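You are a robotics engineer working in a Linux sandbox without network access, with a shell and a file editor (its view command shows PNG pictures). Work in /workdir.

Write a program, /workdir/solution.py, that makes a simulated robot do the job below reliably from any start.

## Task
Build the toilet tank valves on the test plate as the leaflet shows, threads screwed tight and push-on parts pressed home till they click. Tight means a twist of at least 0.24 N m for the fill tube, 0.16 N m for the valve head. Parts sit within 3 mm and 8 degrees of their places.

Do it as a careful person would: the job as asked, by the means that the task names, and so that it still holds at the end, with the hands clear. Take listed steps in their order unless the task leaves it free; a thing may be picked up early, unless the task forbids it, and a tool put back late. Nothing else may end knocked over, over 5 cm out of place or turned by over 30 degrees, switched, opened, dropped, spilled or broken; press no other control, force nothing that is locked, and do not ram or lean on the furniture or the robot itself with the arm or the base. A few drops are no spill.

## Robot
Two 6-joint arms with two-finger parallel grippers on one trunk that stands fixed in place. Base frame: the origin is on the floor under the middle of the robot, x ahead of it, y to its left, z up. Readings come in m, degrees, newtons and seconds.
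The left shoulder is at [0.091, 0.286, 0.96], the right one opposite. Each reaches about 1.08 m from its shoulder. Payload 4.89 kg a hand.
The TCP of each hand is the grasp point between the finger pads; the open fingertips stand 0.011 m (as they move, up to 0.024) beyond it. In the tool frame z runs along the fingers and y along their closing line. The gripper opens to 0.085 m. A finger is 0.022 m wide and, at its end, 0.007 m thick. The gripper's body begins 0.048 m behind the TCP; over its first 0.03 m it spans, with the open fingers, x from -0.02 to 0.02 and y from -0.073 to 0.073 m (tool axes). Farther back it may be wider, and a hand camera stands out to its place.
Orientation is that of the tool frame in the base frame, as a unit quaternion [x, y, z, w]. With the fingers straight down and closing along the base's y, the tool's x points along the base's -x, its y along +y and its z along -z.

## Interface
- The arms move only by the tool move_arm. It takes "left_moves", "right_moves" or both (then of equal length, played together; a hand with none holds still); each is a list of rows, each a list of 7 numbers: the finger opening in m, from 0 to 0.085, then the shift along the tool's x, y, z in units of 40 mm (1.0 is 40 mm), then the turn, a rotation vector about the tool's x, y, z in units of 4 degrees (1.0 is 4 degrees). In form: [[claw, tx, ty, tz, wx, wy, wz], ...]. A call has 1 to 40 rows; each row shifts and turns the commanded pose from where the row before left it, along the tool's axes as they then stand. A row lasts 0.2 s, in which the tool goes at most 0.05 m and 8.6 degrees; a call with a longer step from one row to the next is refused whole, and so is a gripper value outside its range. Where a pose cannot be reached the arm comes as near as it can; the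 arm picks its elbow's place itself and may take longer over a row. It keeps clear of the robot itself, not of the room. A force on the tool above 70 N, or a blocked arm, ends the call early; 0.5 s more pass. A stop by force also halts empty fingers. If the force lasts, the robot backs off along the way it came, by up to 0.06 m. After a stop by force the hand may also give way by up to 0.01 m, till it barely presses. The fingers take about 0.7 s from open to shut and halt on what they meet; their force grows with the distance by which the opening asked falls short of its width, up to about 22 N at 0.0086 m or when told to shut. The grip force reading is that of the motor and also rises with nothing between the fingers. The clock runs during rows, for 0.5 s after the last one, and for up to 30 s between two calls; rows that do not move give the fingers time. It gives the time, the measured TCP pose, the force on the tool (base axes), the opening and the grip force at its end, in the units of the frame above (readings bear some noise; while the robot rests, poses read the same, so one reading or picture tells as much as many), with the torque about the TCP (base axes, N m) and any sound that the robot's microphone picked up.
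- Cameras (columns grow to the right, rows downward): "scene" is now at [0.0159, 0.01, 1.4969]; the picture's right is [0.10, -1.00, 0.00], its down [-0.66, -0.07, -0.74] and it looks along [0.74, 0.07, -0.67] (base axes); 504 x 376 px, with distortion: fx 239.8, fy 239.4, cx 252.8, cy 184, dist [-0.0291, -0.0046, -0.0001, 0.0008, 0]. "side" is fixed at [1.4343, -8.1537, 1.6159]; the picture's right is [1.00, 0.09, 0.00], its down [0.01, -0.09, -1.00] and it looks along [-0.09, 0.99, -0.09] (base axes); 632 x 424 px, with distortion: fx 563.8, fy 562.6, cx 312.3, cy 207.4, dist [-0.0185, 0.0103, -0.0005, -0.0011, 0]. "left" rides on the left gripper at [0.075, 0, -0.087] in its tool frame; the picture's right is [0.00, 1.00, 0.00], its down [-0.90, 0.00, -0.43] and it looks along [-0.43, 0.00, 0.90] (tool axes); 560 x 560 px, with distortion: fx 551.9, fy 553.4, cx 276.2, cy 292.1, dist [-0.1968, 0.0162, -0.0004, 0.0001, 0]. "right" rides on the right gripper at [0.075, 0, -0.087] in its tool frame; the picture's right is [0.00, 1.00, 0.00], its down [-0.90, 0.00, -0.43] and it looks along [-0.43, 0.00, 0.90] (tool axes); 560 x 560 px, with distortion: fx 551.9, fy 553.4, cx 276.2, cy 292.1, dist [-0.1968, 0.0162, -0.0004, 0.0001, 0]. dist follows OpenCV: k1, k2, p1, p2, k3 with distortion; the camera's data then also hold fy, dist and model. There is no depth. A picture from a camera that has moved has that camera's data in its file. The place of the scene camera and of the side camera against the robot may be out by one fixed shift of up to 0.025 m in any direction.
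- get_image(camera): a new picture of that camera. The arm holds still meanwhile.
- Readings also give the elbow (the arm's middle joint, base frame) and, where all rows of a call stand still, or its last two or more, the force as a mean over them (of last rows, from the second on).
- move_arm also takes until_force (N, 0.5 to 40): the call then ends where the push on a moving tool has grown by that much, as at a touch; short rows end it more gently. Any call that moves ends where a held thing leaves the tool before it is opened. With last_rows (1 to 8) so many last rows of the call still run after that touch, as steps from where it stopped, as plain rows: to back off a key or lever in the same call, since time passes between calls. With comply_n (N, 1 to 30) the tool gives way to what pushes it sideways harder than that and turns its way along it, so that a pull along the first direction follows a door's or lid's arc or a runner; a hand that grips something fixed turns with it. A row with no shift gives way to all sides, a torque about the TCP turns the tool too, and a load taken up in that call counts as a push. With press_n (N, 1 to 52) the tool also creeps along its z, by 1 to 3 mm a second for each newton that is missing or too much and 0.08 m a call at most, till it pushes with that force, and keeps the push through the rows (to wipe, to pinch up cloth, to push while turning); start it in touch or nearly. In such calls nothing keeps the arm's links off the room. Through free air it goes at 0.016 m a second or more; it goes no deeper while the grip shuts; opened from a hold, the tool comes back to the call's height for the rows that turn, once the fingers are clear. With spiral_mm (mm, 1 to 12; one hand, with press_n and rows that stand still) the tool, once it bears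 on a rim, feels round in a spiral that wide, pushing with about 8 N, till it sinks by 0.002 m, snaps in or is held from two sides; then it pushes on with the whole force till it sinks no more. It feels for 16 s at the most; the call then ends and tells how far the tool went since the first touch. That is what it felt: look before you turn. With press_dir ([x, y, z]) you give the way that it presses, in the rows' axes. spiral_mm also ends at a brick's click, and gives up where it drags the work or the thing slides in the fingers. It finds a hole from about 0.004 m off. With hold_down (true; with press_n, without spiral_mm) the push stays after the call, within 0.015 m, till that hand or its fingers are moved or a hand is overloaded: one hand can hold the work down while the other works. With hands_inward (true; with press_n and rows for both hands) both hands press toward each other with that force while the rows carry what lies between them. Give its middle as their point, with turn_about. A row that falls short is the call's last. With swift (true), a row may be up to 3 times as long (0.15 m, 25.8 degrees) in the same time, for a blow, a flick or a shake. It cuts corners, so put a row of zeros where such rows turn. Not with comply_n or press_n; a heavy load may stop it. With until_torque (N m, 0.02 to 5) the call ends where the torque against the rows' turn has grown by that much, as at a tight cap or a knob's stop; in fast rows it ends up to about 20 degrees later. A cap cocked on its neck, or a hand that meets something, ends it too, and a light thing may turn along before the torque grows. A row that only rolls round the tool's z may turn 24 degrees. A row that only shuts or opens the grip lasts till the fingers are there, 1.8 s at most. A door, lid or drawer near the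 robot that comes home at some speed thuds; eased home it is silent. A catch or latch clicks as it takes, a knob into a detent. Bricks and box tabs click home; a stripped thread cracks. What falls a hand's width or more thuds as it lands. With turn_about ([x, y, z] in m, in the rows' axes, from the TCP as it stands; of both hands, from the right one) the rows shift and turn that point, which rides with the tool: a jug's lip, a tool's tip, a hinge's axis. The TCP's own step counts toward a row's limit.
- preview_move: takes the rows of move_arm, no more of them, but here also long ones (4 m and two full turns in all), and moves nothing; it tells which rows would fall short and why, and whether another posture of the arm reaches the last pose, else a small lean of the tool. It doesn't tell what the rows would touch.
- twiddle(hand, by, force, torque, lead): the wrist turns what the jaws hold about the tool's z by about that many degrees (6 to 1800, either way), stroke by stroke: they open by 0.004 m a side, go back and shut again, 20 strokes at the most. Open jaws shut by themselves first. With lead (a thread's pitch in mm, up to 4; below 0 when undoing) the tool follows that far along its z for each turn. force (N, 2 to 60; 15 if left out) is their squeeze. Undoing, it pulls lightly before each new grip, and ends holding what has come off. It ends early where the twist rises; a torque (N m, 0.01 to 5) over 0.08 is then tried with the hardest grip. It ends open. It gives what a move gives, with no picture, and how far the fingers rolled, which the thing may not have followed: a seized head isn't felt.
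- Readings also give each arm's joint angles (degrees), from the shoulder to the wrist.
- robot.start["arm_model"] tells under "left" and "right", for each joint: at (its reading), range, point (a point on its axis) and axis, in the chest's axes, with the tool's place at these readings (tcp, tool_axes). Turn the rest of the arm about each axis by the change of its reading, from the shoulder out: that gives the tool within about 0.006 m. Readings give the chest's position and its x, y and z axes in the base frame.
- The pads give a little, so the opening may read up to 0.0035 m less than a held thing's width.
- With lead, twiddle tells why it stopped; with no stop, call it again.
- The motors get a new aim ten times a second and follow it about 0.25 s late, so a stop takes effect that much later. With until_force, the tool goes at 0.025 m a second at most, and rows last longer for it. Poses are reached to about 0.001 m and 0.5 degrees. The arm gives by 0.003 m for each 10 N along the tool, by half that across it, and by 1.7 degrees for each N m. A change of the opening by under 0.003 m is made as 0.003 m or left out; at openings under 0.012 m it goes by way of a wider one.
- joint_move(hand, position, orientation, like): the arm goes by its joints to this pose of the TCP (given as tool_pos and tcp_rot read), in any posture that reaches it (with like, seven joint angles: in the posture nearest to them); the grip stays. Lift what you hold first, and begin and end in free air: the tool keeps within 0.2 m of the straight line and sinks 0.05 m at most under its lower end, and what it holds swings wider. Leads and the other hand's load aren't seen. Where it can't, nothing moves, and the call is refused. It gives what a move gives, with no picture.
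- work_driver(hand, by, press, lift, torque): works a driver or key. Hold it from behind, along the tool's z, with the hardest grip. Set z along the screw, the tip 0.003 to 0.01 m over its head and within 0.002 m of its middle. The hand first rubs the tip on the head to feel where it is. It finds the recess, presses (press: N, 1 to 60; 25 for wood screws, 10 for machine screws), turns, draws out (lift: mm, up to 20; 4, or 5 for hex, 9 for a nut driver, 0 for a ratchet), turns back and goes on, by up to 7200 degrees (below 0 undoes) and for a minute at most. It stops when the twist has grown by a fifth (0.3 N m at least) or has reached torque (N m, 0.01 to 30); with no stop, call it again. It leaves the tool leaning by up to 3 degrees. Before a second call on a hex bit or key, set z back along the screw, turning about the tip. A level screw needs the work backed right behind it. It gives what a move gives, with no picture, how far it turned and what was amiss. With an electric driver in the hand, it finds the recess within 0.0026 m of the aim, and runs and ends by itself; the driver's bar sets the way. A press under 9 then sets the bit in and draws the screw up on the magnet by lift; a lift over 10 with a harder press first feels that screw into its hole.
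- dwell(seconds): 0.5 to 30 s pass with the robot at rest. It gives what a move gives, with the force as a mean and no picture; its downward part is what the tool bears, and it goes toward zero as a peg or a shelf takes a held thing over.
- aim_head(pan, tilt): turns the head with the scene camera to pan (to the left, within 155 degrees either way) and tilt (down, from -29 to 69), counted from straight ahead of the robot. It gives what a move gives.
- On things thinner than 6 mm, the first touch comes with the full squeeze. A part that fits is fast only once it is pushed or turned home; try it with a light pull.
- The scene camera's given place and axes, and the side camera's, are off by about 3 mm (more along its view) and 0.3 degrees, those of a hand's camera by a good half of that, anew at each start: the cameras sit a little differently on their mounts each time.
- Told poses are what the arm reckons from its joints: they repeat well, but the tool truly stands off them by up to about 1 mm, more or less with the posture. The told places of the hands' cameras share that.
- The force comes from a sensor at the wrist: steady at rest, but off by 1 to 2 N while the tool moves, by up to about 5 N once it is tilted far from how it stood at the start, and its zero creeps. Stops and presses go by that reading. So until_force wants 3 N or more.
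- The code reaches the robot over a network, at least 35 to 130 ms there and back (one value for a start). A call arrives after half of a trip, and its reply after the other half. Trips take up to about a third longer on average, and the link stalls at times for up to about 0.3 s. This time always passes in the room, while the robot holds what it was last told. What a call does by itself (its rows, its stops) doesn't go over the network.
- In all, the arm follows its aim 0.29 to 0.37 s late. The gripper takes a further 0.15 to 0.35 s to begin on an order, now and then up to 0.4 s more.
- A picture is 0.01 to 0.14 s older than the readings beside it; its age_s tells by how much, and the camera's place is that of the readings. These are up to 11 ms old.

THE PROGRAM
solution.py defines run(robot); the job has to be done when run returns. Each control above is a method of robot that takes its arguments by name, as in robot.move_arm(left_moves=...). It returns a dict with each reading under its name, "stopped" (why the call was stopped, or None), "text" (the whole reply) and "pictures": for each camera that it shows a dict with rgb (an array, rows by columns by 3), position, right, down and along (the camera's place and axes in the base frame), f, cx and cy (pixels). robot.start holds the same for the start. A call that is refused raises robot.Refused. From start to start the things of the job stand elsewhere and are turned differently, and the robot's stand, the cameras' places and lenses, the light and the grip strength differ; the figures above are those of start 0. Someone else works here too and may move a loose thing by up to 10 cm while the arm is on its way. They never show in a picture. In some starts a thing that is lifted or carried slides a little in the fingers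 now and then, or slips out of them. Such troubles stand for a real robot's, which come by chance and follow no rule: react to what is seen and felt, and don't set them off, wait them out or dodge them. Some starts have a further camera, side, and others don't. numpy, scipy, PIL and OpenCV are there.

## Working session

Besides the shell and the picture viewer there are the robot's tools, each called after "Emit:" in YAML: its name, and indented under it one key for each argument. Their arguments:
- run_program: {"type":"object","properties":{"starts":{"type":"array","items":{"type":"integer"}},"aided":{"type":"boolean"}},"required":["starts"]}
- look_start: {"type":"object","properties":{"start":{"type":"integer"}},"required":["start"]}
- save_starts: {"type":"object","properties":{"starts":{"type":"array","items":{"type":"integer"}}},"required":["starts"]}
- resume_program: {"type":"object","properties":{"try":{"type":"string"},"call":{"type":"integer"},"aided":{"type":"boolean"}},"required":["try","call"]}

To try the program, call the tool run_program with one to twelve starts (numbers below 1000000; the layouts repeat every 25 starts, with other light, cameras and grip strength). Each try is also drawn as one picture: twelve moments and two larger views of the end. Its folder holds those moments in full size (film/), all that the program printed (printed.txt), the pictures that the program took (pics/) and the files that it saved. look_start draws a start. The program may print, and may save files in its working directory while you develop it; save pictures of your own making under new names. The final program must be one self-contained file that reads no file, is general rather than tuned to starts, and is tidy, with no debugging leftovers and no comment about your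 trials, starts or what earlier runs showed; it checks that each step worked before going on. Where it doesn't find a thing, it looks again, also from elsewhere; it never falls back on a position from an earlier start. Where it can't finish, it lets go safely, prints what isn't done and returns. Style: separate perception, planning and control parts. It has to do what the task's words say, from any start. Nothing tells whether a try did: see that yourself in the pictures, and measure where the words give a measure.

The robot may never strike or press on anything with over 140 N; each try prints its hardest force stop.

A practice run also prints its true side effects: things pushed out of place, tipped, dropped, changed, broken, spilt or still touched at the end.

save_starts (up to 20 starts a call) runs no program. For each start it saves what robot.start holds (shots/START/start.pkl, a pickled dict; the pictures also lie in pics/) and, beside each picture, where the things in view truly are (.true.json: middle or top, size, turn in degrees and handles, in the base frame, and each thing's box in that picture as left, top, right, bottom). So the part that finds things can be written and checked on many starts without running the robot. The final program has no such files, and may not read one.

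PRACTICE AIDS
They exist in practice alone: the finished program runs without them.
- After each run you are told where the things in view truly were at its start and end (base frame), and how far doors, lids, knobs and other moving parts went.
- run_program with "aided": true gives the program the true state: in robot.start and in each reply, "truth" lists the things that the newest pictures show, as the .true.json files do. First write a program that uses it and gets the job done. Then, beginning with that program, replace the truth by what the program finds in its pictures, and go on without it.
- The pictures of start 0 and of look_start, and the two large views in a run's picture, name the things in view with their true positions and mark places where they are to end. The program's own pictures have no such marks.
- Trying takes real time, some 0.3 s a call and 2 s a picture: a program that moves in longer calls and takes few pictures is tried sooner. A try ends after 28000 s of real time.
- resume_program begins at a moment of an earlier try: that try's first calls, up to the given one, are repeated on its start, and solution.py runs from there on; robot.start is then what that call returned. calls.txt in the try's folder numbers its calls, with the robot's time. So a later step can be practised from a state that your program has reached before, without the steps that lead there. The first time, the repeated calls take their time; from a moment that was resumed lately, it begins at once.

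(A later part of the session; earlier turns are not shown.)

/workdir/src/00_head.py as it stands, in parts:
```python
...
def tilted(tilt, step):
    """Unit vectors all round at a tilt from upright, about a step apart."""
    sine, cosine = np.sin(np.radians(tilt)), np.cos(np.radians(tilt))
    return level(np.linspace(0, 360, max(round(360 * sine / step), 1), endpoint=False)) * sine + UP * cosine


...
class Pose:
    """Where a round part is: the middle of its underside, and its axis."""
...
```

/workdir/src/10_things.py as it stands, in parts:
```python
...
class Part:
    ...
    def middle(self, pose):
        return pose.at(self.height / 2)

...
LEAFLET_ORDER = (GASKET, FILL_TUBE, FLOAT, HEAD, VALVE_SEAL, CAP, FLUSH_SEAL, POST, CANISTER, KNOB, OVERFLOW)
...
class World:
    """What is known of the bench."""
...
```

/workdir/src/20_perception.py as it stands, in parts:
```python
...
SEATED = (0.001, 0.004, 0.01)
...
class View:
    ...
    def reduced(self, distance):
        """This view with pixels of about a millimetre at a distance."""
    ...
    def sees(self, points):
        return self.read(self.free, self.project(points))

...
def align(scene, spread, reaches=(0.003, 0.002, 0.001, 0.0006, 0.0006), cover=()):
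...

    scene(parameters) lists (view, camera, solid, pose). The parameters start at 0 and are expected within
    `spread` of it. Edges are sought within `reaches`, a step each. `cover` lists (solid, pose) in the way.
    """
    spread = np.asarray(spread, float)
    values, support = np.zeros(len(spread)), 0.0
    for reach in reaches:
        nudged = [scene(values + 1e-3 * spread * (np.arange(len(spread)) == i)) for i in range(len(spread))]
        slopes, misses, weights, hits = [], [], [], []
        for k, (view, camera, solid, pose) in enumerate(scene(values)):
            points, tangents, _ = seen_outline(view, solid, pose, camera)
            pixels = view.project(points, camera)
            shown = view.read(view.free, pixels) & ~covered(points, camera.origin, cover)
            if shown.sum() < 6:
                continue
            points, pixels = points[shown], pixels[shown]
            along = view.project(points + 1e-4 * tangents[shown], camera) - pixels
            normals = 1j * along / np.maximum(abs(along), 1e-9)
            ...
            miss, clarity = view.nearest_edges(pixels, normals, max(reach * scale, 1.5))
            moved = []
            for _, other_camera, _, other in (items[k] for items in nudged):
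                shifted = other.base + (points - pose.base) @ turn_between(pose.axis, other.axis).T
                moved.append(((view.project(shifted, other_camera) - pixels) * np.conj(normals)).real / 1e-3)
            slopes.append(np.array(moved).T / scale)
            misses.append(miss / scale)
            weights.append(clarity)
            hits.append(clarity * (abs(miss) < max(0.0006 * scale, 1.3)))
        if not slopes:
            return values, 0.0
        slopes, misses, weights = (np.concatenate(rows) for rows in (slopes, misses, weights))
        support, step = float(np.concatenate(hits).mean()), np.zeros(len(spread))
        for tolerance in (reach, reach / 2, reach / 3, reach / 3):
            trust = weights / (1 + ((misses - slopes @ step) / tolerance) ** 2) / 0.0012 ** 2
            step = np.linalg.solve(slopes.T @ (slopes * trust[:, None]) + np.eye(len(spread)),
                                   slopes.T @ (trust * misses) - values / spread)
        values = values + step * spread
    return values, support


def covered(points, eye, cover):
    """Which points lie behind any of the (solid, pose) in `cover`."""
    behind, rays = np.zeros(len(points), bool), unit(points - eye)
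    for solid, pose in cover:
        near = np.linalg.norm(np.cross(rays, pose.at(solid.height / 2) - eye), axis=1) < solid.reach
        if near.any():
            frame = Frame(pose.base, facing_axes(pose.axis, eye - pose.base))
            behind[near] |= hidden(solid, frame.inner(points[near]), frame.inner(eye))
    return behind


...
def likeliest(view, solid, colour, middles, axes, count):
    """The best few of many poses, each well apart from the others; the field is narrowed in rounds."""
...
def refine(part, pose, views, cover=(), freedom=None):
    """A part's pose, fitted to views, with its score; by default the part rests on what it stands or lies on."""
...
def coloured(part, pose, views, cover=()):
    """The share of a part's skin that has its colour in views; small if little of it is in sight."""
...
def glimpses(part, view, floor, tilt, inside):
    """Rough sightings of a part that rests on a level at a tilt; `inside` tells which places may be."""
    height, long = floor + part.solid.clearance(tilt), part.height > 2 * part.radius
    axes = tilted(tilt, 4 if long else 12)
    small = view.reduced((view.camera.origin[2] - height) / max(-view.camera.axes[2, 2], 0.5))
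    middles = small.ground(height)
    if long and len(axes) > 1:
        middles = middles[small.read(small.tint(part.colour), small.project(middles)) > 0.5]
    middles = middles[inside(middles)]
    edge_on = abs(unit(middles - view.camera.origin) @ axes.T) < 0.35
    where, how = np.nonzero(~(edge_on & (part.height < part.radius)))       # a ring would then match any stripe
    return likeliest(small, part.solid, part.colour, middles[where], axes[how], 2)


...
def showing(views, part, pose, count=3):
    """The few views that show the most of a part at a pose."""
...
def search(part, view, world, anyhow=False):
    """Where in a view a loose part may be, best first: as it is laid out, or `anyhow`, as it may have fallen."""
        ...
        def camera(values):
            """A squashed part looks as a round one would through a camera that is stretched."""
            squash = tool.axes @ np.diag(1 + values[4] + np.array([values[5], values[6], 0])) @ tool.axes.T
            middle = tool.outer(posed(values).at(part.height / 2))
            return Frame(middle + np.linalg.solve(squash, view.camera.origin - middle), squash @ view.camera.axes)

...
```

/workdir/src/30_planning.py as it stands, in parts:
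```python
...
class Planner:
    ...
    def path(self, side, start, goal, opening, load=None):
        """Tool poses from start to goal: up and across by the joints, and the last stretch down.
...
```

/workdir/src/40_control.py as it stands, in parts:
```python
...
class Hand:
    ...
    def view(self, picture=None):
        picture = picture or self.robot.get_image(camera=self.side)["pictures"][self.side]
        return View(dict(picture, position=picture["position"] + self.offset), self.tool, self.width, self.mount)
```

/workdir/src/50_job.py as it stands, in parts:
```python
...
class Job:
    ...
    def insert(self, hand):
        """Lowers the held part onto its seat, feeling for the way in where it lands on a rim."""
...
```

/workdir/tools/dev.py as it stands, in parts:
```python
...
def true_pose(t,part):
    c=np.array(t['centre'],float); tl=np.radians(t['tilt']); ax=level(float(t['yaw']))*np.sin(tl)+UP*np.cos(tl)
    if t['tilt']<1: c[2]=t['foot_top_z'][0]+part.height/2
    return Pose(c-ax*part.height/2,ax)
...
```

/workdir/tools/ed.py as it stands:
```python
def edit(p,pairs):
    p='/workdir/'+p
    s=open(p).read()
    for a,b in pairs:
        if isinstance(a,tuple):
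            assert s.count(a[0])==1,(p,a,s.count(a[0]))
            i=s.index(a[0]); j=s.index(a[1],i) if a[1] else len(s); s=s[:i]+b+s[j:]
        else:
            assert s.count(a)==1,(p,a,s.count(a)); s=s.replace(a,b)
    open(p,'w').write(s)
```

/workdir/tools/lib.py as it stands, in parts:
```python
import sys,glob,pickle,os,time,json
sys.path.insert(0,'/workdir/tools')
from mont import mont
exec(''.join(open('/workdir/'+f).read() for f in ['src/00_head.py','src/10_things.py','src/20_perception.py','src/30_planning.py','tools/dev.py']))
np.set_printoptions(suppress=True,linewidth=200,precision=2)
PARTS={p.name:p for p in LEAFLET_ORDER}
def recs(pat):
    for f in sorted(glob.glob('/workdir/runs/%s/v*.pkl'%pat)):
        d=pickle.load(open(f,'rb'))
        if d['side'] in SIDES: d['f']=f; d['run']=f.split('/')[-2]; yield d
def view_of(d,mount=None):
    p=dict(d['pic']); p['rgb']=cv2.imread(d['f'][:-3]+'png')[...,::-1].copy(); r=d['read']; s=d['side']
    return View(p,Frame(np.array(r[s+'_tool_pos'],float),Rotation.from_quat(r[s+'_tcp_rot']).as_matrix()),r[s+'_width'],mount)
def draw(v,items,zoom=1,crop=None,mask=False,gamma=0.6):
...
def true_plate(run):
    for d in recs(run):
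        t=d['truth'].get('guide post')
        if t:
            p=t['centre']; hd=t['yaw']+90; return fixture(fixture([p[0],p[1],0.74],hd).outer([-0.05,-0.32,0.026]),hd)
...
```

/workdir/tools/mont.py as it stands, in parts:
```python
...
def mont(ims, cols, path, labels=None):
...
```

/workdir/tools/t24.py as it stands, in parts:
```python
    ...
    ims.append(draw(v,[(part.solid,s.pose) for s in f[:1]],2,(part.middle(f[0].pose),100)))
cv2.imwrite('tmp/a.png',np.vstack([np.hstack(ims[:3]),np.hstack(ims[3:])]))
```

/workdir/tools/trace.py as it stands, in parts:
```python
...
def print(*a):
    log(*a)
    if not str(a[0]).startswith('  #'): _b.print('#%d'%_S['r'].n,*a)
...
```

Emit:
run_program:
  starts: [3,17]
  aided: true

```text
start 3: the program ran to its end; ended at 3554 s after 912 calls; force stops 0; side effects: none; picture: runs/021_start3/film.png
truly, at the start (base frame, m): shank gasket middle [0.699, 0.322, 0.745], turned -113.0 degrees; float cup middle [0.43, 0.48, 0.764], turned -165.0 degrees; valve seal middle [0.381, 0.599, 0.746], turned 70.0 degrees; flush seal middle [0.525, 0.384, 0.745], turned -143.0 degrees; flush canister middle [0.779, 0.112, 0.782], turned 75.0 degrees; fill tube middle [0.545, 0.532, 0.756], turned 19.0 degrees; valve head middle [0.462, 0.632, 0.753], turned 125.0 degrees; valve cap middle [0.714, 0.612, 0.751], turned -27.0 degrees; guide post middle [0.544, 0.686, 0.81], turned -45.0 degrees; stop knob middle [0.949, 0.294, 0.749], turned 130.0 degrees; overflow tube middle [0.594, 0.636, 0.808], turned -45.0 degrees
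truly, at the end (base frame, m): shank gasket middle [0.668, 0.492, 0.771], turned 5.0 degrees; float cup middle [0.668, 0.492, 0.812], turned 178.0 degrees; valve seal middle [0.381, 0.599, 0.746], turned 70.0 degrees; flush seal middle [0.525, 0.384, 0.745], turned -143.0 degrees; flush canister middle [0.779, 0.112, 0.782], turned 75.0 degrees; fill tube middle [0.668, 0.491, 0.843], turned -168.0 degrees; valve head middle [0.426, 0.48, 0.762], turned 0.0 degrees; valve cap middle [0.848, 0.199, 0.751], turned -64.0 degrees; guide post middle [0.544, 0.686, 0.81], turned -45.0 degrees; stop knob middle [0.949, 0.294, 0.749], turned 130.0 degrees; overflow tube middle [0.594, 0.636, 0.808], turned -45.0 degrees
#107 shank gasket: it left the fingers
#184 float cup: it is no longer where it was
#423 valve head: no hand has room to take it
#494 valve head: it is no longer where it was
#568 valve head: the fingers did not close on it
#629 valve head: it is no longer where it was
#755 valve head: it is no longer where it was
#827 valve head: it is no longer where it was
#841 valve head: it is no longer where it was
#909 valve head: it is no longer where it was
#911 Stopped: the valve head could not be fitted.
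#911 Not fitted: valve head, valve seal, valve cap, flush seal, guide post, flush canister, stop knob, overflow tube.
#912 END 3554s

start 17: the program ran to its end; ended at 4029 s after 1158 calls; force stops 0; side effects: none; picture: runs/021_start17/film.png
truly, at the start (base frame, m): shank gasket middle [0.736, -0.159, 0.745], turned -157.0 degrees; float cup middle [0.674, 0.042, 0.764], turned -144.0 degrees; valve seal middle [0.683, 0.233, 0.746], turned 69.0 degrees; flush seal middle [0.831, -0.345, 0.745], turned 18.0 degrees; flush canister middle [0.93, -0.251, 0.782], turned 34.0 degrees; fill tube middle [0.861, 0.389, 0.756], turned 82.0 degrees; valve head middle [0.64, 0.375, 0.753], turned -95.0 degrees; valve cap middle [0.661, 0.132, 0.751], turned 33.0 degrees; guide post middle [0.87, 0.25, 0.81], turned -90.0 degrees; stop knob middle [0.635, -0.359, 0.749], turned 47.0 degrees; overflow tube middle [0.87, 0.18, 0.808], turned -90.0 degrees
truly, at the end (base frame, m): shank gasket middle [0.82, 0.025, 0.771], turned 48.0 degrees; float cup middle [0.821, 0.025, 0.812], turned -15.0 degrees; flush seal middle [0.819, -0.086, 0.777], turned -39.0 degrees; flush canister middle [0.819, -0.085, 0.825], turned 63.0 degrees; fill tube middle [0.82, 0.025, 0.843], turned 119.0 degrees; valve head middle [0.82, 0.025, 0.912], turned -44.0 degrees; valve cap middle [0.82, 0.025, 0.928], turned 170.0 degrees; stop knob middle [0.82, -0.085, 0.895], turned 18.0 degrees; overflow tube middle [0.702, 0.17, 0.754], turned -90.0 degrees
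#109 shank gasket: it left the fingers
#249 STAGE no way to lay valve head inverted
#362 valve head: it is no longer where it was
#427 valve head: no hand has room to take it
#465 valve head: no hand has room to take it
#505 valve head: it is no longer where it was
#517 valve head: it is no longer where it was
#712 valve head: it is no longer where it was
#763 STAGE no way to lay valve seal inverted
#934 STAGE no way to lay guide post lying
#1003 flush canister: it is no longer where it was
#1031 flush canister: it is no longer where it was
#1147 overflow tube: it does not sit in the fingers as it should
#1158                                   ~~~~~~~~^
        part, view, floor, tilt, lambda points: (over(points) & (not leaning or propped(points))
        ^^^^^^^^^^^^^^^^^^^^^^^^^^^^^^^^^^^^^^^^^^^^^^^^^^^^^^^^^^^^^^^^^^^^^^^^^^^^^^^^^^^^^^^^
                                                 & ~behind_leaflet(points, view.camera.origin, world.leaflet)))]
                                                 ^^^^^^^^^^^^^^^^^^^^^^^^^^^^^^^^^^^^^^^^^^^^^^^^^^^^^^^^^^^^^^
  File "solution.py", line 675, in glimpses
    small = view.reduced((view.camera.origin[2] - height) / max(-view.camera.axes[2, 2], 0.5))
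  File "solution.py", line 364, in reduced
    rgb = cv2.resize(self.rgb, None, fx=0.5 ** (steps / 2), fy=0.5 ** (steps / 2), interpolation=cv2.INTER_AREA)
cv2.error: OpenCV(4.12.0) /io/opencv/modules/imgproc/src/resize.cpp:4214: error: (-215:Assertion failed) !dsize.empty() in function 'resize'


#1158 END 4029s
```

```bash
cd /workdir; f(){ grep -v "^  #.*until_force': \(8\|6\)}" $1 | sed 's/array//g; s/  */ /g' | cut -c1-150; }; f runs/021_start3/log.txt | awk '/== find float/{p=1} p' | grep -v "NOTICE\|seated\|locate\|^ #" | head -52; echo; f runs/021_start17/log.txt | awk '/== find flush canister/{p=1} p' | grep -v "NOTICE\|seated\|^ #\|held 0.[6-9]" | sed -n 8,32p;  f runs/021_start17/log.txt | grep -B8 "does not sit in"
```

```text
== find float cup #179
 found 1 views score 0.93 [-177.1 254.9 -26. ] [ -0. -0. 100.] err [ 0.3 -0.8 -0.8] tilt 0
 take left tilt -40 h 36 x 0 d 12 open 72 spot (([-143. , -137. , 2.9]), ([-100., 0., 0.])) cost 0.7
float cup: it is no longer where it was
== find float cup #186
 found 2 views score 0.93 [-148.2 297.3 -26. ] [ 0. -0. 100.] err [ 0.8 -0.3 -0.8] tilt 0
 take left tilt -45 h 36 x 0 d 12 open 72 spot None cost 0.8
 held 0.98 moved [ 0. 0. -0.3] 0.2 err [ 0.7 -0.8 -0.4] tilt 0
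 held 0.88 moved [ 0.1 0.1 -0.1] 0.2 err [ 1. -0.5 -0.2] tilt 0
 inserted [ 0.3 -0.2 0.8]
== find valve head #207
 found 1 views score 0.80 [-46.1 339.4 -26. ] [ -0. -0. 100.] err [ 1.2 -0.4 -2. ] tilt 0
 take left tilt -27 h 4 x -6 d 0 open 60 spot (([-168.2, -120. , -3.4]), ([-70.7, -70.7, 0. ])) cost 1.3
 held 0.91 moved [ 0.2 -0.1 0.3] 0.0 err [ 0.1 -0.6 -1.9] tilt 0
 held 0.83 moved [ 0.5 -0.1 0.8] 0.1 err [ 1.4 -0.1 -1.6] tilt 90
STAGED valve head lying
== find valve head #224
 found 3 views score 0.56 [-168.2 -121. -5.3] [-71.1 -70. 7. ] err [-0.1 0.4 -1.3] tilt 90
 take left tilt 122 h 18 x -6 d 0 open 60 spot (([-180. , 240. , -2.4]), ([ 0., 0., -100.])) cost 0.4
 held 0.71 moved [-0.3 0. 0.1] 0.1 err [ 0.6 0.2 -1.1] tilt 90
 held 0.82 moved [-0.9 0. -0.5] 0.0 err [ 1.2 -0.7 -0.6] tilt 176
STAGED valve head inverted
== find valve head #245
 found 2 views score 0.77 [-179.6 240.3 -2.4] [ -0. 0. -100.] err [ 0.9 -0.8 -2. ] tilt 180
 take left tilt 138 h 19 x -6 d 0 open 60 spot (([-188.3, 251.7, -3.4]), ([ 0., 100., 0.])) cost 2.8
 held 0.81 moved [0.2 0. 0.4] 0.1 err [ 0.5 -0.2 -2.1] tilt 180
 held 0.73 moved [ 0.2 -0.1 0.3] 0.1 err [-0.1 0.3 -1.1] tilt 90
== find valve head #265
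 found 3 views score 0.63 [ 15.2 158.9 -1. ] [ 68.6 -68.2 -25.3] err [216.3 59.3 -0.8] tilt 90
valve head: no hand has room to take it
== find valve head #425
 found 2 views score 0.69 [-15.6 171.2 -6.5] [ 65.2 -65.3 38.6] err [185.4 46.5 1.2] tilt 90
 take left tilt -90 h 8 x 0 d 6 open 60 spot (([-171.7, -128.3, -3.4]), ([-100., 0., 0.])) cost 3.2
valve head: it is no longer where it was
== find valve head #496
 found 2 views score 0.69 [-14.7 171.8 -4.9] [ 65.9 -65.3 37.3] err [185.7 47.6 2.7] tilt 90
 take left tilt 90 h 8 x 0 d 6 open 60 spot (([-168.2, -120. , -3.4]), ([-70.7, -70.7, 0. ])) cost 3.4
valve head: the fingers did not close on it
== find valve head #570
 found 2 views score 0.71 [-15.5 169.9 -9.8] [ 65.1 -65.5 38.3] err [186.4 45.6 -2.1] tilt 90
 take left tilt -90 h 8 x 0 d 6 open 60 spot (([-171.7, -128.3, -3.4]), ([-100., 0., 0.])) cost 3.4
valve head: it is no longer where it was
== find valve head #631
 found 3 views score 0.66 [ 23.1 158.7 -1.8] [ 67.5 -69. -26.3] err [221.9 64.6 -1.7] tilt 90
== find valve cap #673
 found 2 views score 0.94 [117.2 148.3 -26. ] [ -0. -0. 100.] err [-0.2 -0.1 -0.3] tilt 0
 take left tilt 0 h 2 x 0 d 0 open 62 spot (([ -80., -240., -26.]), ([ 0., 0., 100.])) cost 1.5
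 held 1.00 moved [-0.2 0. -0.1] 0.0 err [ 0.7 -0.7 -1.3] tilt 0
 held 1.00 moved [0.5 0.2 0.3] 0.0 err [ 0.5 -0.7 -1.2] tilt 0
== find valve head #691
 found 2 views score 0.73 [-13.3 171.3 -6.6] [ 65.3 -65.2 38.5] err [187. 48.2 1.1] tilt 90
 take left tilt -90 h 8 x 0 d 6 open 60 spot (([-171.7, -128.3, -3.4]), ([-100., 0., 0.])) cost 3.4

 locate 0.82 2 (([-97.8, 242.7, 2.3]), ([-100. , 0.3, 0.8])) err [-0. -0.1 0.5] tilt 90
 found 2 views score 0.82 [-97.8 242.7 2.3] [-100. 0.3 0.8] err [-0. -0.1 0.5] tilt 90
 take left tilt 240 h 15 x 0 d 12 open 71 spot (([-180. , 240. , 59.2]), ([ 0., 0., -100.])) cost 0.6
STAGED flush canister inverted
== find flush canister #994
 locate 0.67 1 (([-177. , 239.6, -26. ]), ([ 0., 0., 100.])) err [1.3 0.7 0.5] tilt 180
 locate 0.73 2 (([-177.6, 239.7, 59.2]), ([ 0., -0., -100.])) err [0.7 0.7 0.5] tilt 180
 found 2 views score 0.73 [-177.6 239.7 59.2] [ 0. -0. -100.] err [0.7 0.7 0.5] tilt 180
 take left tilt 240 h 15 x 0 d 12 open 71 spot (([-97.4, 240. , 2.2]), ([-100., 0., 0.])) cost 1.7
flush canister: it is no longer where it was
== find flush canister #1005
 locate 0.73 1 (([-177.7, 239.5, 59.2]), ([ -0., -0., -100.])) err [0.7 0.6 0.5] tilt 180
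 locate 0.79 2 (([-177.8, 239.4, 59.2]), ([ 0., -0., -100.])) err [0.5 0.5 0.5] tilt 180
 found 2 views score 0.79 [-177.8 239.4 59.2] [ 0. -0. -100.] err [0.5 0.5 0.5] tilt 180
 take left tilt 240 h 15 x 0 d 12 open 71 spot (([-97.4, 240. , 2.2]), ([-100., 0., 0.])) cost 1.7
== find flush canister #1023
 locate 0.84 1 (([-97.7, 235. , 3.8]), ([-100. , -0. , -0.1])) err [-0. 1.1 1.7] tilt 90
 locate 0.75 2 (([-97. , 234.7, 2. ]), ([-100. , -0.1, 0.1])) err [ 0.8 0.7 -0. ] tilt 90
 found 2 views score 0.75 [-97. 234.7 2. ] [-100. -0.1 0.1] err [ 0.8 0.7 -0. ] tilt 90
 take right tilt -10 h 70 x 0 d 6 open 71 spot None cost 0.2
flush canister: it is no longer where it was
== find flush canister #1033
 locate 0.84 1 (([-97.9, 233.8, 3.7]), ([-100. , -0. , 0.7])) err [-0.2 -0.1 1.9] tilt 90
 locate 0.78 2 (([-97.5, 234.4, 1.8]), ([-100. , 0.1, 1. ])) err [0.2 0.6 0.1] tilt 90
 found 2 views score 0.78 [-97.5 234.4 1.8] [-100. 0.1 1. ] err [0.2 0.6 0.1] tilt 90
 seated 0.68 [0. 0.1 0.2] err [ 0.4 0.2 -0.9] tilt 0
== find overflow tube #1134
 locate 0.95 1 (([ 50.1, 250.4, -18. ]), ([ 0., 0., 100.])) err [ 0.5 0.5 -0.1] tilt 0
 found 1 views score 0.95 [ 50.1 250.4 -18. ] [ 0. 0. 100.] err [ 0.5 0.5 -0.1] tilt 0
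 take left tilt -10 h 105 x 0 d 12 open 43 spot (([-60. , 240. , -12.3]), ([-100., 0., 0.])) cost 1.6
 #1143 3991s l 7 {'until_force': 12} [0.8739, 0.1809, 0.8965] F [0.9, 0.2, -3.7] Tz -0.01 w 0.0273 29.1 
 held 0.88 moved [ 0.1 -0.2 0.2] 0.0 err [ 0.1 1.4 -0.4] tilt 0
 held 0.14 moved [ 0.3 -0.1 0.4] 0.1 err [-2.2 0.7 -1.6] tilt 90
overflow tube: it does not sit in the fingers as it should
```

```bash
cd /workdir; cat > tools/t26.py <<'E'
from lib import *
# run name n...: true pose (refined from truth, both axis signs) and best search result
run,name=sys.argv[1],sys.argv[2]; ns=list(map(int,sys.argv[3:])); part=PARTS[name]
w=World(true_plate(run)); w.surveyed=True; T={}; ims=[]; lb=[]
for d in recs(run):
    n=int(d['f'][-7:-4]) if d['f'][-8]=='v' else int(d['f'][-8:-4]); T.update(d['truth'])
    if n not in ns: continue
    w.fitted=list(LEAFLET_ORDER[:LEAFLET_ORDER.index(part)])
    w.poses={p:true_pose(T[p.name],p) for p in LEAFLET_ORDER if p is not part and p.name in T}
    v=view_of(d); t=T[name]; c=np.array(t['centre'])
    best=max((refine(part,Pose(c-part.height/2*a,a),[v]) for a in tilted(t['tilt'],8)),key=lambda s:s.score)
    f=search(part,v,w,True)[0]
    ims.append(cv2.resize(draw(v,[(part.solid,best.pose)],3,(c,75)),(400,400))); lb.append('%d true %.2f col %.2f'%(n,best.score,coloured(part,best.pose,[v])))
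    ims.append(cv2.resize(draw(v,[(part.solid,f.pose)],3,(part.middle(f.pose),75)),(400,400))); lb.append('search %.2f'%f.score)
mont(ims,4,'tmp/a.png',lb)
E
ls runs/021_start3/v2[2-7]*.png | sed 's/.*v//; s/.png//' | tr '\n' ' '; python tools/t26.py 021_start3 'valve head' 226 228 267 269
```

```text
221 226 228 230 233 238 242 247 249 251 254 259 262 267 269 271 273 275 277 279 
```

View /workdir/tmp/a.png

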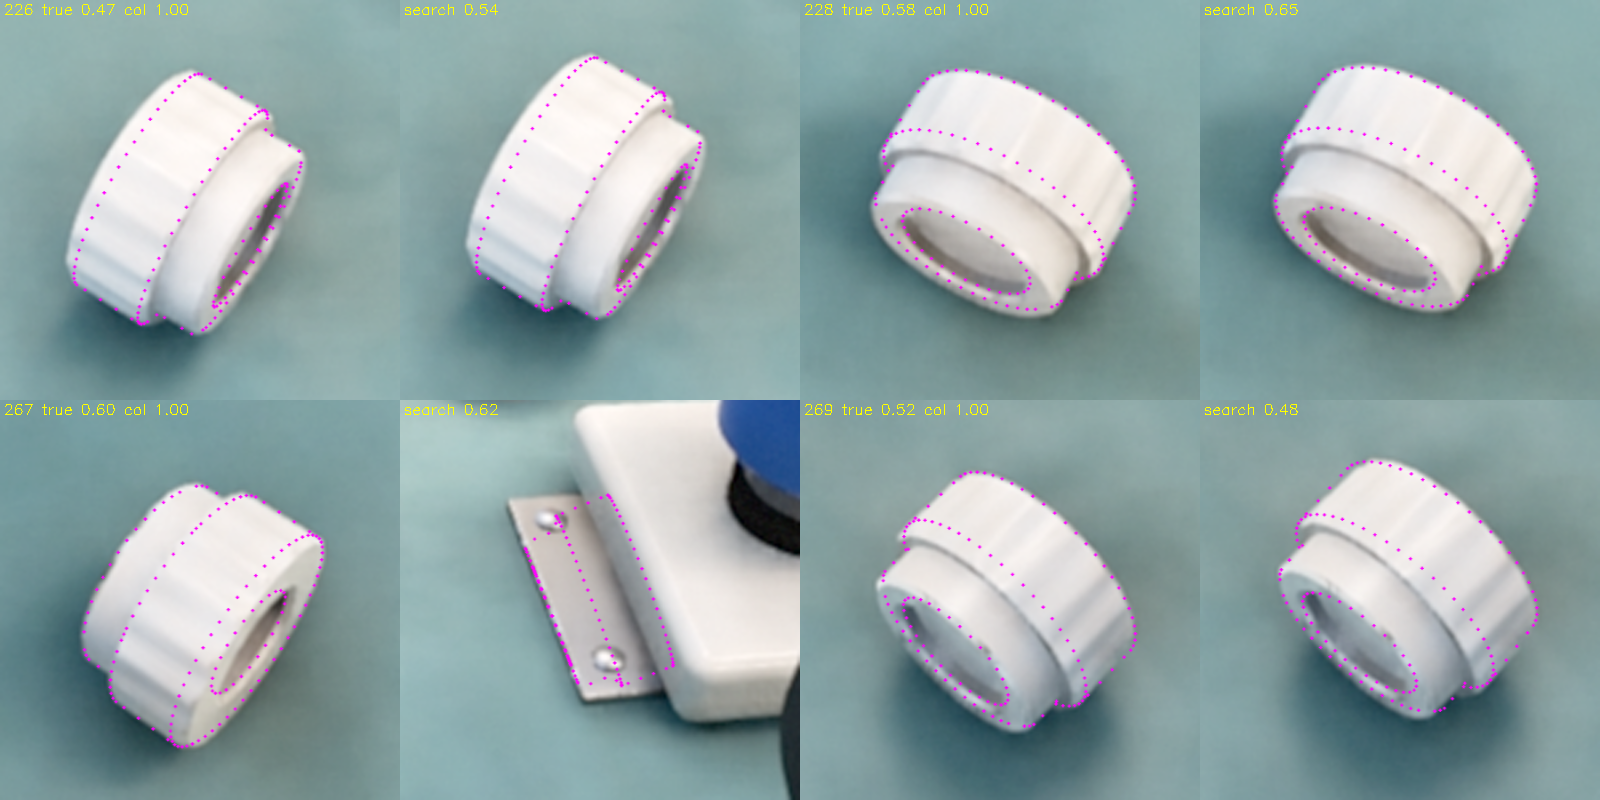

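```bash
cd /workdir; cat > tmp/e7.py <<'E'
import sys; sys.path.insert(0,'/workdir/tools')
from ed import edit
edit('src/20_perception.py',[
('''        slopes, misses, weights, hits = [], [], [], []
''','''        slopes, misses, weights, hits, directions = [], [], [], [], []
'''),
('''            hits.append(clarity * (abs(miss) < max(0.0006 * scale, 1.3)))
''','''            hits.append(clarity * (abs(miss) < max(0.0006 * scale, 1.3)))
            directions.append(normals)
'''),
('''        support, step = float(np.concatenate(hits).mean()), np.zeros(len(spread))
''','''        support = np.average(np.concatenate(hits), weights=np.concatenate([rarity(rows) for rows in directions]))
        step = np.zeros(len(spread))
'''),
('''def covered(points, eye, cover):''','''def rarity(normals):
    """Weights that count the edges of a crowded direction for less, so that one straight line proves little."""
    spokes = np.exp(1j * np.radians(np.arange(0, 180, 10)))
    likeness = (normals[:, None] * np.conj(spokes)).real ** 16
    return ((likeness @ likeness.mean(0)) / likeness.sum(1) + 1e-6) ** -POWER

POWER=0.5
def covered(points, eye, cover):'''),
('''    small = view.reduced((view.camera.origin[2] - height) / max(-view.camera.axes[2, 2], 0.5))
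''','''    if view.camera.origin[2] < height + 0.05:
        return []
    small = view.reduced((view.camera.origin[2] - height) / max(-view.camera.axes[2, 2], 0.5))
'''),
('(part.height < part.radius)))       # a ring','(part.height < 1.4 * part.radius)))     # a disc'),
])
E
python tmp/e7.py; cat > tools/t27.py <<'E'
from lib import *
import lib, collections
res=collections.defaultdict(list)
for k,d in enumerate(recs(sys.argv[1])):
    if not d['tag'].startswith(('close','hover','survey','fitted')): continue
    v=None
    for name,p in PARTS.items():
        t=d['truth'].get(name)
        if t is None or (d['tag']!='survey' and not d['tag'].endswith(name)): continue
        if d['tag']=='survey' and k%2: continue
        v=v or view_of(d); c=np.array(t['centre']); pose=true_pose(t,p)
        if not showing([v],p,pose): continue
        lib.POWER=0
        if t['tilt']>1:
            if not v.sees(c[None])[0]: continue
            ax=tilted(t['tilt'],4); pose=likeliest(v,p.solid,None,np.tile(c,(len(ax),1)),ax,1)
            if not pose: continue
            pose=pose[0].pose
        if p.racked and d['tag'][:5]!='fitte': pose=Pose(np.array([c[0],c[1],0.748]))
        cover=[(q.solid,true_pose(d['truth'][q.name],q)) for q in LEAFLET_ORDER if q is not p and q.name in d['truth'] and d['truth'][q.name]['tilt']<1]
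        r=[]
        for lib.POWER in (0,0.5,1): r.append(refine(p,pose,[v],cover,SEATED if d['tag'][:5]=='fitte' else None).score)
        if r[0]>0.3: res[name,d['tag'][:5]].append(r)
for k,r in sorted(res.items()):
    r=np.array(r); print('%-15s %s %3d'%(*k,len(r)),'p10',np.percentile(r,10,axis=0),'p50',np.percentile(r,50,axis=0))
E
OMP_NUM_THREADS=1 python tools/t27.py '019_*'
```

```text
fill tube       close  22 p10 [0.61 0.57 0.53] p50 [0.74 0.73 0.7 ]
fill tube       fitte  11 p10 [0.49 0.44 0.39] p50 [0.58 0.53 0.49]
fill tube       hover  15 p10 [0.42 0.41 0.41] p50 [0.66 0.65 0.63]
fill tube       surve   9 p10 [0.57 0.54 0.51] p50 [0.63 0.62 0.61]
float cup       close  14 p10 [0.77 0.76 0.75] p50 [0.89 0.89 0.89]
float cup       fitte  11 p10 [0.63 0.66 0.69] p50 [0.86 0.85 0.83]
float cup       hover  12 p10 [0.54 0.54 0.55] p50 [0.95 0.94 0.94]
float cup       surve  10 p10 [0.91 0.91 0.9 ] p50 [0.93 0.92 0.92]
flush canister  close  11 p10 [0.61 0.6  0.59] p50 [0.75 0.74 0.73]
flush canister  fitte  11 p10 [0.75 0.74 0.74] p50 [0.79 0.79 0.79]
flush canister  hover  11 p10 [0.5  0.5  0.49] p50 [0.64 0.63 0.63]
flush canister  surve  14 p10 [0.71 0.71 0.7 ] p50 [0.76 0.76 0.75]
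flush seal      close  11 p10 [0.86 0.86 0.86] p50 [0.94 0.94 0.94]
flush seal      fitte  11 p10 [0.69 0.69 0.7 ] p50 [0.79 0.79 0.8 ]
flush seal      hover  11 p10 [0.7  0.7  0.69] p50 [0.72 0.73 0.73]
flush seal      surve  11 p10 [0.94 0.94 0.94] p50 [0.97 0.97 0.97]
guide post      close  11 p10 [0.81 0.72 0.6 ] p50 [0.84 0.82 0.78]
guide post      fitte  11 p10 [0.72 0.65 0.58] p50 [0.75 0.71 0.7 ]
guide post      hover  11 p10 [0.8  0.75 0.68] p50 [0.87 0.81 0.74]
guide post      surve  11 p10 [0.72 0.71 0.7 ] p50 [0.84 0.78 0.73]
overflow tube   close  11 p10 [0.81 0.81 0.81] p50 [0.96 0.96 0.97]
overflow tube   fitte  11 p10 [0.74 0.78 0.81] p50 [0.86 0.88 0.91]
overflow tube   hover  11 p10 [0.76 0.73 0.71] p50 [0.92 0.92 0.91]
overflow tube   surve  13 p10 [0.69 0.7  0.71] p50 [0.88 0.88 0.86]
shank gasket    close  18 p10 [0.89 0.89 0.89] p50 [0.96 0.96 0.95]
shank gasket    fitte  11 p10 [0.4  0.41 0.41] p50 [0.56 0.56 0.56]
shank gasket    hover  13 p10 [0.52 0.52 0.51] p50 [0.81 0.81 0.81]
shank gasket    surve   6 p10 [0.89 0.89 0.88] p50 [0.92 0.91 0.91]
stop knob       close  14 p10 [0.94 0.94 0.95] p50 [1. 1. 1.]
stop knob       fitte  11 p10 [0.56 0.56 0.56] p50 [0.68 0.69 0.7 ]
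stop knob       hover  12 p10 [0.74 0.72 0.7 ] p50 [1. 1. 1.]
stop knob       surve   9 p10 [0.86 0.87 0.87] p50 [0.95 0.95 0.96]
valve cap       close  11 p10 [0.75 0.77 0.78] p50 [1. 1. 1.]
valve cap       fitte  11 p10 [0.58 0.58 0.58] p50 [0.91 0.92 0.92]
valve cap       hover  11 p10 [0.61 0.61 0.61] p50 [0.81 0.8  0.8 ]
valve cap       surve   8 p10 [0.96 0.96 0.96] p50 [0.99 0.99 0.99]
valve head      close  11 p10 [0.6  0.6  0.59] p50 [0.77 0.76 0.76]
valve head      fitte  11 p10 [0.65 0.65 0.64] p50 [0.69 0.69 0.68]
valve head      hover  11 p10 [0.6  0.59 0.59] p50 [0.72 0.71 0.71]
valve head      surve  10 p10 [0.57 0.57 0.56] p50 [0.77 0.78 0.78]
valve seal      close  13 p10 [0.8  0.81 0.82] p50 [0.87 0.87 0.86]
valve seal      fitte  11 p10 [0.53 0.54 0.55] p50 [0.61 0.61 0.62]
valve seal      hover  12 p10 [0.72 0.73 0.73] p50 [0.96 0.96 0.96]
valve seal      surve  11 p10 [0.75 0.76 0.77] p50 [0.91 0.92 0.93]
```

```bash
cd /workdir && ls . src tools && wc -l src/*.py && cat tools/build.sh
```

```text
.:
__pycache__
pics
runs
shots
solution.py
src
start0
tmp
tools

src:
00_head.py
10_things.py
20_perception.py
30_planning.py
40_control.py
50_job.py

tools:
aided1.py
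aided2.py
base.py
build.sh
cal.py
col.py
collect.py
cramp.py
dev.py
ed.py
exp.py
fl.py
geo.py
lib.py
mont.py
pick.py
plantest.py
prof.py
setsolid.py
stage1.py
stage2.py
stage_drop.py
stage_flip.py
stats.py
t1.py
t10.py
t11.py
t12.py
t2.py
t20.py
t21.py
t22.py
t23.py
t24.py
t25.py
t26.py
t27.py
t3.py
t4.py
t5.py
t6.py
t7.py
t8.py
t9.py
trace.py
   117 src/00_head.py
   193 src/10_things.py
   659 src/20_perception.py
   518 src/30_planning.py
   114 src/40_control.py
   395 src/50_job.py
  1996 total
#!/bin/bash
cd /workdir
if [ "$1" = final ]; then cat src/*.py > solution.py; else cat src/*.py tools/dev.py tools/trace.py "$@" > solution.py; fi
python -m py_compile solution.py && wc -l solution.py
```

```bash
cd /workdir && cat src/0*.py src/1*.py
```

```text
"""Builds the toilet tank valves on the test plate, in the order of the leaflet.

The file has five parts: the things (sizes of the parts and fixtures), perception
(finding them in the hand cameras' pictures), planning (grasps and paths), control
(moves and skills of a hand) and the job itself.
Lengths are in m, angles in degrees, places in the robot's base frame.
"""
import re
from collections import Counter
from contextlib import suppress
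from dataclasses import dataclass, field
from functools import cached_property, lru_cache
from itertools import chain

import cv2
import numpy as np
from scipy.spatial.transform import Rotation

UP = np.array([0.0, 0.0, 1.0])
SIDES = ("left", "right")


class Trouble(Exception):
    """A step did not go as planned; the message says how."""


class Missing(Trouble):
    """A part is nowhere to be seen."""


class OutOfReach(Trouble):
    """No hand can get to where it would have to be."""


def unit(v):
    return v / np.maximum(np.linalg.norm(v, axis=-1, keepdims=True), 1e-12)


def level(heading):
    """Horizontal unit vector(s) of a heading."""
    a = np.radians(heading)
    return np.stack([np.cos(a), np.sin(a), np.zeros_like(a)], -1)


def tilted(tilt, step):
    """Unit vectors all round at a tilt from upright, about a step apart."""
    sine, cosine = np.sin(np.radians(tilt)), np.cos(np.radians(tilt))
    return level(np.linspace(0, 360, max(round(360 * sine / step), 1), endpoint=False)) * sine + UP * cosine


def heading_of(v):
    return np.degrees(np.arctan2(v[..., 1], v[..., 0]))


def rotation(vector):
    return Rotation.from_rotvec(vector).as_matrix()


def turn_between(a, b):
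    """The smallest rotation that takes direction a to direction b."""
    normal = np.cross(a, b + (1e-9, 2e-9, 3e-9))
    return rotation(unit(normal) * np.arctan2(np.linalg.norm(normal), a @ b))


def angle_between(a, b):
    return float(np.degrees(np.arctan2(np.linalg.norm(np.cross(a, b)), a @ b)))


@dataclass
class Pose:
    """Where a round part is: the middle of its underside, and its axis."""
    base: np.ndarray
    axis: np.ndarray = field(default_factory=UP.copy)

    @property
    def way(self):
        return "upright" if self.axis[2] > 0.7 else "inverted" if self.axis[2] < -0.7 else "lying"

    def at(self, height):
        return self.base + height * self.axis

    def matches(self, other, within):
        return np.linalg.norm(self.base - other.base) < within and angle_between(self.axis, other.axis) < 15

    def raised(self, by):
        return Pose(self.base + by * UP, self.axis)


@dataclass
class Frame:
    """A place with axes (the columns of a rotation matrix): a tool pose or a fixture."""
    origin: np.ndarray
    axes: np.ndarray

    def outer(self, points):
        return self.origin + np.asarray(points) @ self.axes.T

    def inner(self, points):
        return (np.asarray(points) - self.origin) @ self.axes

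    def carry(self, pose):
        return Pose(self.outer(pose.base), self.axes @ pose.axis)

    def relate(self, pose):
        return Pose(self.inner(pose.base), pose.axis @ self.axes)

    def compose(self, other):
        return Frame(self.outer(other.origin), self.axes @ other.axes)

    def shifted(self, by):
        return Frame(self.origin + by, self.axes)


def fixture(origin, heading):
    return Frame(np.array(origin, float), rotation(np.radians(heading) * UP))


# ======================================================================================
# The things
# ======================================================================================

class Solid:
    """A body of revolution: the corners (radius, height, in mm) of half its cross-section.

    They run from the underside outwards, up the outside and back over the top.
    `marks` are further circles that show on it.
    """

    def __init__(self, *corners, marks=()):
        self.corners = np.array(corners, float) / 1000
        self.marks = np.array(marks, float).reshape(-1, 2) / 1000
        self.radius, self.height = self.corners.max(0)
        self.reach = np.hypot(self.radius, self.height / 2)     # from its middle to its farthest point
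        self.sides = np.roll(self.corners, -1, 0) - self.corners
        self.normals = unit(self.sides[:, ::-1] * (1, -1))
        self.sections = [(max(r, r + dr), h, h + dh) for (r, h), (dr, dh) in zip(self.corners, self.sides) if dh > 0]
        self.tops = [(r, h) for (r, h), (dr, dh) in zip(self.corners, self.sides) if dh == 0 and dr < -0.0045]

    def clearance(self, tilt):
        """How high its middle is over what it rests on, with its axis tilted that far from upright."""
        tilt = np.radians(tilt)
        return ((self.corners - (0, self.height / 2)) @ [np.sin(tilt), -np.cos(tilt)]).max(0)

    def tilt(self, way):
        """The tilt of its axis as it rests in a way."""
        level_tilts = np.arange(82, 98, 0.25)
        return {"upright": 0.0, "inverted": 180.0, "lying": level_tilts[self.clearance(level_tilts).argmin()]}[way]

    def engulfs(self, points, depth):
        """Which points (in a frame at its base, z along its axis) lie that deep inside its outer walls."""
        out, up = np.hypot(points[:, 0], points[:, 1]), points[:, 2]
        return np.any([(out < radius - depth) & (up > max(low, depth)) & (up < min(high, self.height - depth))
                       for radius, low, high in self.sections], 0)


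@dataclass(frozen=True, eq=False)
class Part:
    """A round part, and how it is fitted. Heights of the fit count from the plate's top."""
    name: str
    colour: str
    solid: Solid
    width: float            # diameter where the fingers take it
    band: tuple             # heights between which they take it
    station: str
    entry: float            # height of its underside where it first meets its seat
    home: float             # height of its underside when it is fitted
    sunk: float = 0.0       # how much of it is then out of the fingers' reach
    leeway: float = 0.005   # if it stops higher than this over where it should, it has landed on a rim
    laid_out: str = "upright"   # how it rests at first
    soft: bool = False
    reversible: bool = False    # it is the same either way up
    racked: bool = False    # it waits on a peg of the rack
    clicks: bool = False    # it is pushed on till it clicks
    twist: float = 0.0      # torque (N m) to screw it tight with; 0 if it has no thread

    @property
    def height(self):
        return self.solid.height

    @property
    def radius(self):
        return self.solid.radius

    @property
    def slender(self):
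        return self.height > 5 * self.radius

    def middle(self, pose):
        return pose.at(self.height / 2)

    def apart(self, pose, other):
        return np.linalg.norm(self.middle(pose) - self.middle(other))

    def surface(self, pose):
        """Points that outline it at a pose."""
        ring = level(np.arange(0.0, 360, 45)) @ turn_between(UP, pose.axis).T
        return np.concatenate([pose.at(height) + radius * ring for radius, low, high in self.solid.sections
                               for height in np.linspace(low, high, 2 + int((high - low) / 0.025))])

    def top(self, pose):
        """How high it reaches at a pose."""
        return max(pose.base[2], pose.at(self.height)[2]) + self.radius * np.hypot(*pose.axis[:2])


GASKET = Part("shank gasket", "black",
              Solid((11.8, 0), (21, 0), (21, 7), (19.3, 9.3), (11.8, 9.3)),
              0.041, (0, 0.010), "fill", 0.030, 0.0, soft=True)
FILL_TUBE = Part("fill tube", "grey",
                 Solid((11, 0), (17.5, 0), (17.5, 12), (13.5, 12), (13.5, 122), (11, 122), (11, 135), (7, 135),
                       (7, 20), (11, 20)),
                 0.027, (0.075, 0.100), "fill", 0.030, 0.010, laid_out="lying", twist=0.36)
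FLOAT = Part("float cup", "blue",
             Solid((14.1, 0), (27, 0), (28.9, 2), (28.9, 42.6), (26, 48), (14.1, 48)),
             0.056, (0.030, 0.036), "fill", 0.145, 0.022)
HEAD = Part("valve head", "white",
            Solid((11, 0), (22.6, 0), (22.6, 13.6), (19.3, 15), (19.3, 22.5), (18, 23.6), (13, 23.6), (13, 21), (0, 21),
                  (0, 12), (11, 12)),
            0.044, (0.001, 0.016), "fill", 0.145, 0.133, leeway=0.003, twist=0.25)
VALVE_SEAL = Part("valve seal", "green",
                  Solid((0, 0), (12, 0), (12, 10.5), (10.5, 12), (0, 12)),
                  0.024, (0, 0.012), "fill", 0.159, 0.155, sunk=0.002, soft=True, reversible=True)
CAP = Part("valve cap", "orange",
           Solid((20, 0), (23.8, 0), (23.8, 16.5), (19, 21), (10, 23), (0, 23), (0, 18), (20, 18)),
           0.046, (0.001, 0.018), "fill", 0.167, 0.150, leeway=0.004, clicks=True)
FLUSH_SEAL = Part("flush seal", "red",
                  Solid((18.7, 0), (30, 0), (30, 8.5), (18.7, 8.5)),
                  0.058, (0, 0.010), "flush", 0.020, 0.006, sunk=0.0015, soft=True, reversible=True)
POST = Part("guide post", "black",
            Solid((5, 0), (11.5, 0), (11.5, 8.4), (6.6, 17), (6.6, 113.4), (4.4, 113.4), (4.4, 124.5), (0, 124.5), (0, 12),
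                  (5, 12)),
            0.014, (0.075, 0.095), "flush", 0.020, 0.006, racked=True, clicks=True)
CANISTER = Part("flush canister", "white",
                Solid((7.5, 0), (27, 0), (28.2, 1), (28.2, 83), (26, 85.2), (7.5, 85.2), marks=((28.4, 55.5), (28.4, 61))),
                0.055, (0.060, 0.070), "flush", 0.131, 0.016)
KNOB = Part("stop knob", "yellow",
            Solid((5, 0), (14.2, 0), (14.2, 12.8), (11.6, 16.4), (5, 18), (0, 18), (0, 12), (5, 12)),
            0.028, (0.001, 0.014), "flush", 0.131, 0.119, clicks=True)
OVERFLOW = Part("overflow tube", "cream",
                Solid((11.3, 0), (13.7, 0), (13.7, 120), (11.3, 120)),
                0.027, (0.085, 0.105), "overflow", 0.022, 0.006, reversible=True, racked=True, clicks=True)
LEAFLET_ORDER = (GASKET, FILL_TUBE, FLOAT, HEAD, VALVE_SEAL, CAP, FLUSH_SEAL, POST, CANISTER, KNOB, OVERFLOW)

# The plate's frame lies in the middle of its top; x points away from its labels, y towards "fill".
PLATE_HALF = (0.053, 0.143)
PLATE_HEIGHT = 0.026
FLANGE_HALF = (0.038, 0.162)
STATION_Y = {"fill": 0.095, "flush": -0.015, "overflow": -0.100}
STATION_SOLID = {"fill": Solid((0, 0), (10.9, 0), (10.9, 27.7), (0, 27.7)),
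                 "flush": Solid((0, 0), (35.8, 0), (35.8, 8), (30.7, 8), (30.7, 6), (4.3, 6), (4.3, 18.8), (0, 18.8)),
                 "overflow": Solid((0, 0), (17.7, 0), (17.7, 5), (10.2, 5), (10.2, 19.6), (0, 19.6))}
# The bench that the plate is screwed to, in the plate's frame, and how far an arm may go beside it.
BENCH_X = (-0.25, 0.52)
REACH_X = 0.36              # no hand gets farther back on the bench
BENCH_Y = (-0.63, 0.60)     # where a part can stand, clear of the edges
WALL_Y = 0.715
# The rack's frame lies under the guide post, on the bench; its pegs stand along y.
RACK_HALF = (0.030, 0.105)
RACK_HEIGHT = 0.008
PEG_Y = (-0.070, 0.0, 0.070)
PEG = Solid((0, 0), (11, 0), (11, 10), (0, 10))
# The leaflet's frame lies in the middle of its lower edge; it leans back along x.
LEAFLET_SIZE = (0.425, 0.300)
LEAFLET_LEAN = 23.0
# The hand, in the tool's frame.
PAD_HALF = 0.011            # half the width of a finger
CAMERA_AT = np.array([0.075, 0.0, -0.087])
CAMERA_PITCH = 25.5         # the hand camera looks this much towards the fingers
WIDEST = 0.085


def fingertip(opening):
    """How far the fingertips stand beyond the TCP; they swing on an arc as they open."""
    return np.sqrt(0.057 ** 2 - (opening / 2 - 0.0055) ** 2) - 0.0326


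@dataclass
class World:
    """What is known of the bench."""
    plate: Frame
    rack: Frame = None
    leaflet: Frame = None
    poses: dict = field(default_factory=dict)       # part -> Pose, for all that are not in a hand
    fitted: list = field(default_factory=list)
    fallen: set = field(default_factory=set)        # parts that may have come to rest any way up
    surveyed: bool = False

    @property
    def bench_z(self):
        return self.plate.origin[2] - PLATE_HEIGHT

    def station(self, name, height=0.0):
        return Pose(self.plate.outer([0, STATION_Y[name], height]))

    def place_of(self, part):
        return self.station(part.station, part.home)

    def beside_plate(self, points):
        """How far points lie outside the plate's outline; below 0 over it."""
        return (abs(self.plate.inner(points)[:, :2]) - PLATE_HALF).max(1)

    def on_seat(self, part, pose):
        """Whether a part at a pose is over its station."""
        return pose.way == "upright" and np.linalg.norm((pose.base - self.place_of(part).base)[:2]) < 0.008

    def entered(self, part, pose):
        """Whether a part at a pose has gone onto its seat, and does not just rest on the rim."""
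        x, y, z = pose.base - self.station(part.station, part.entry).base
        return angle_between(pose.axis, UP) < 5 and np.hypot(x, y) < 0.003 and z < -0.002
```

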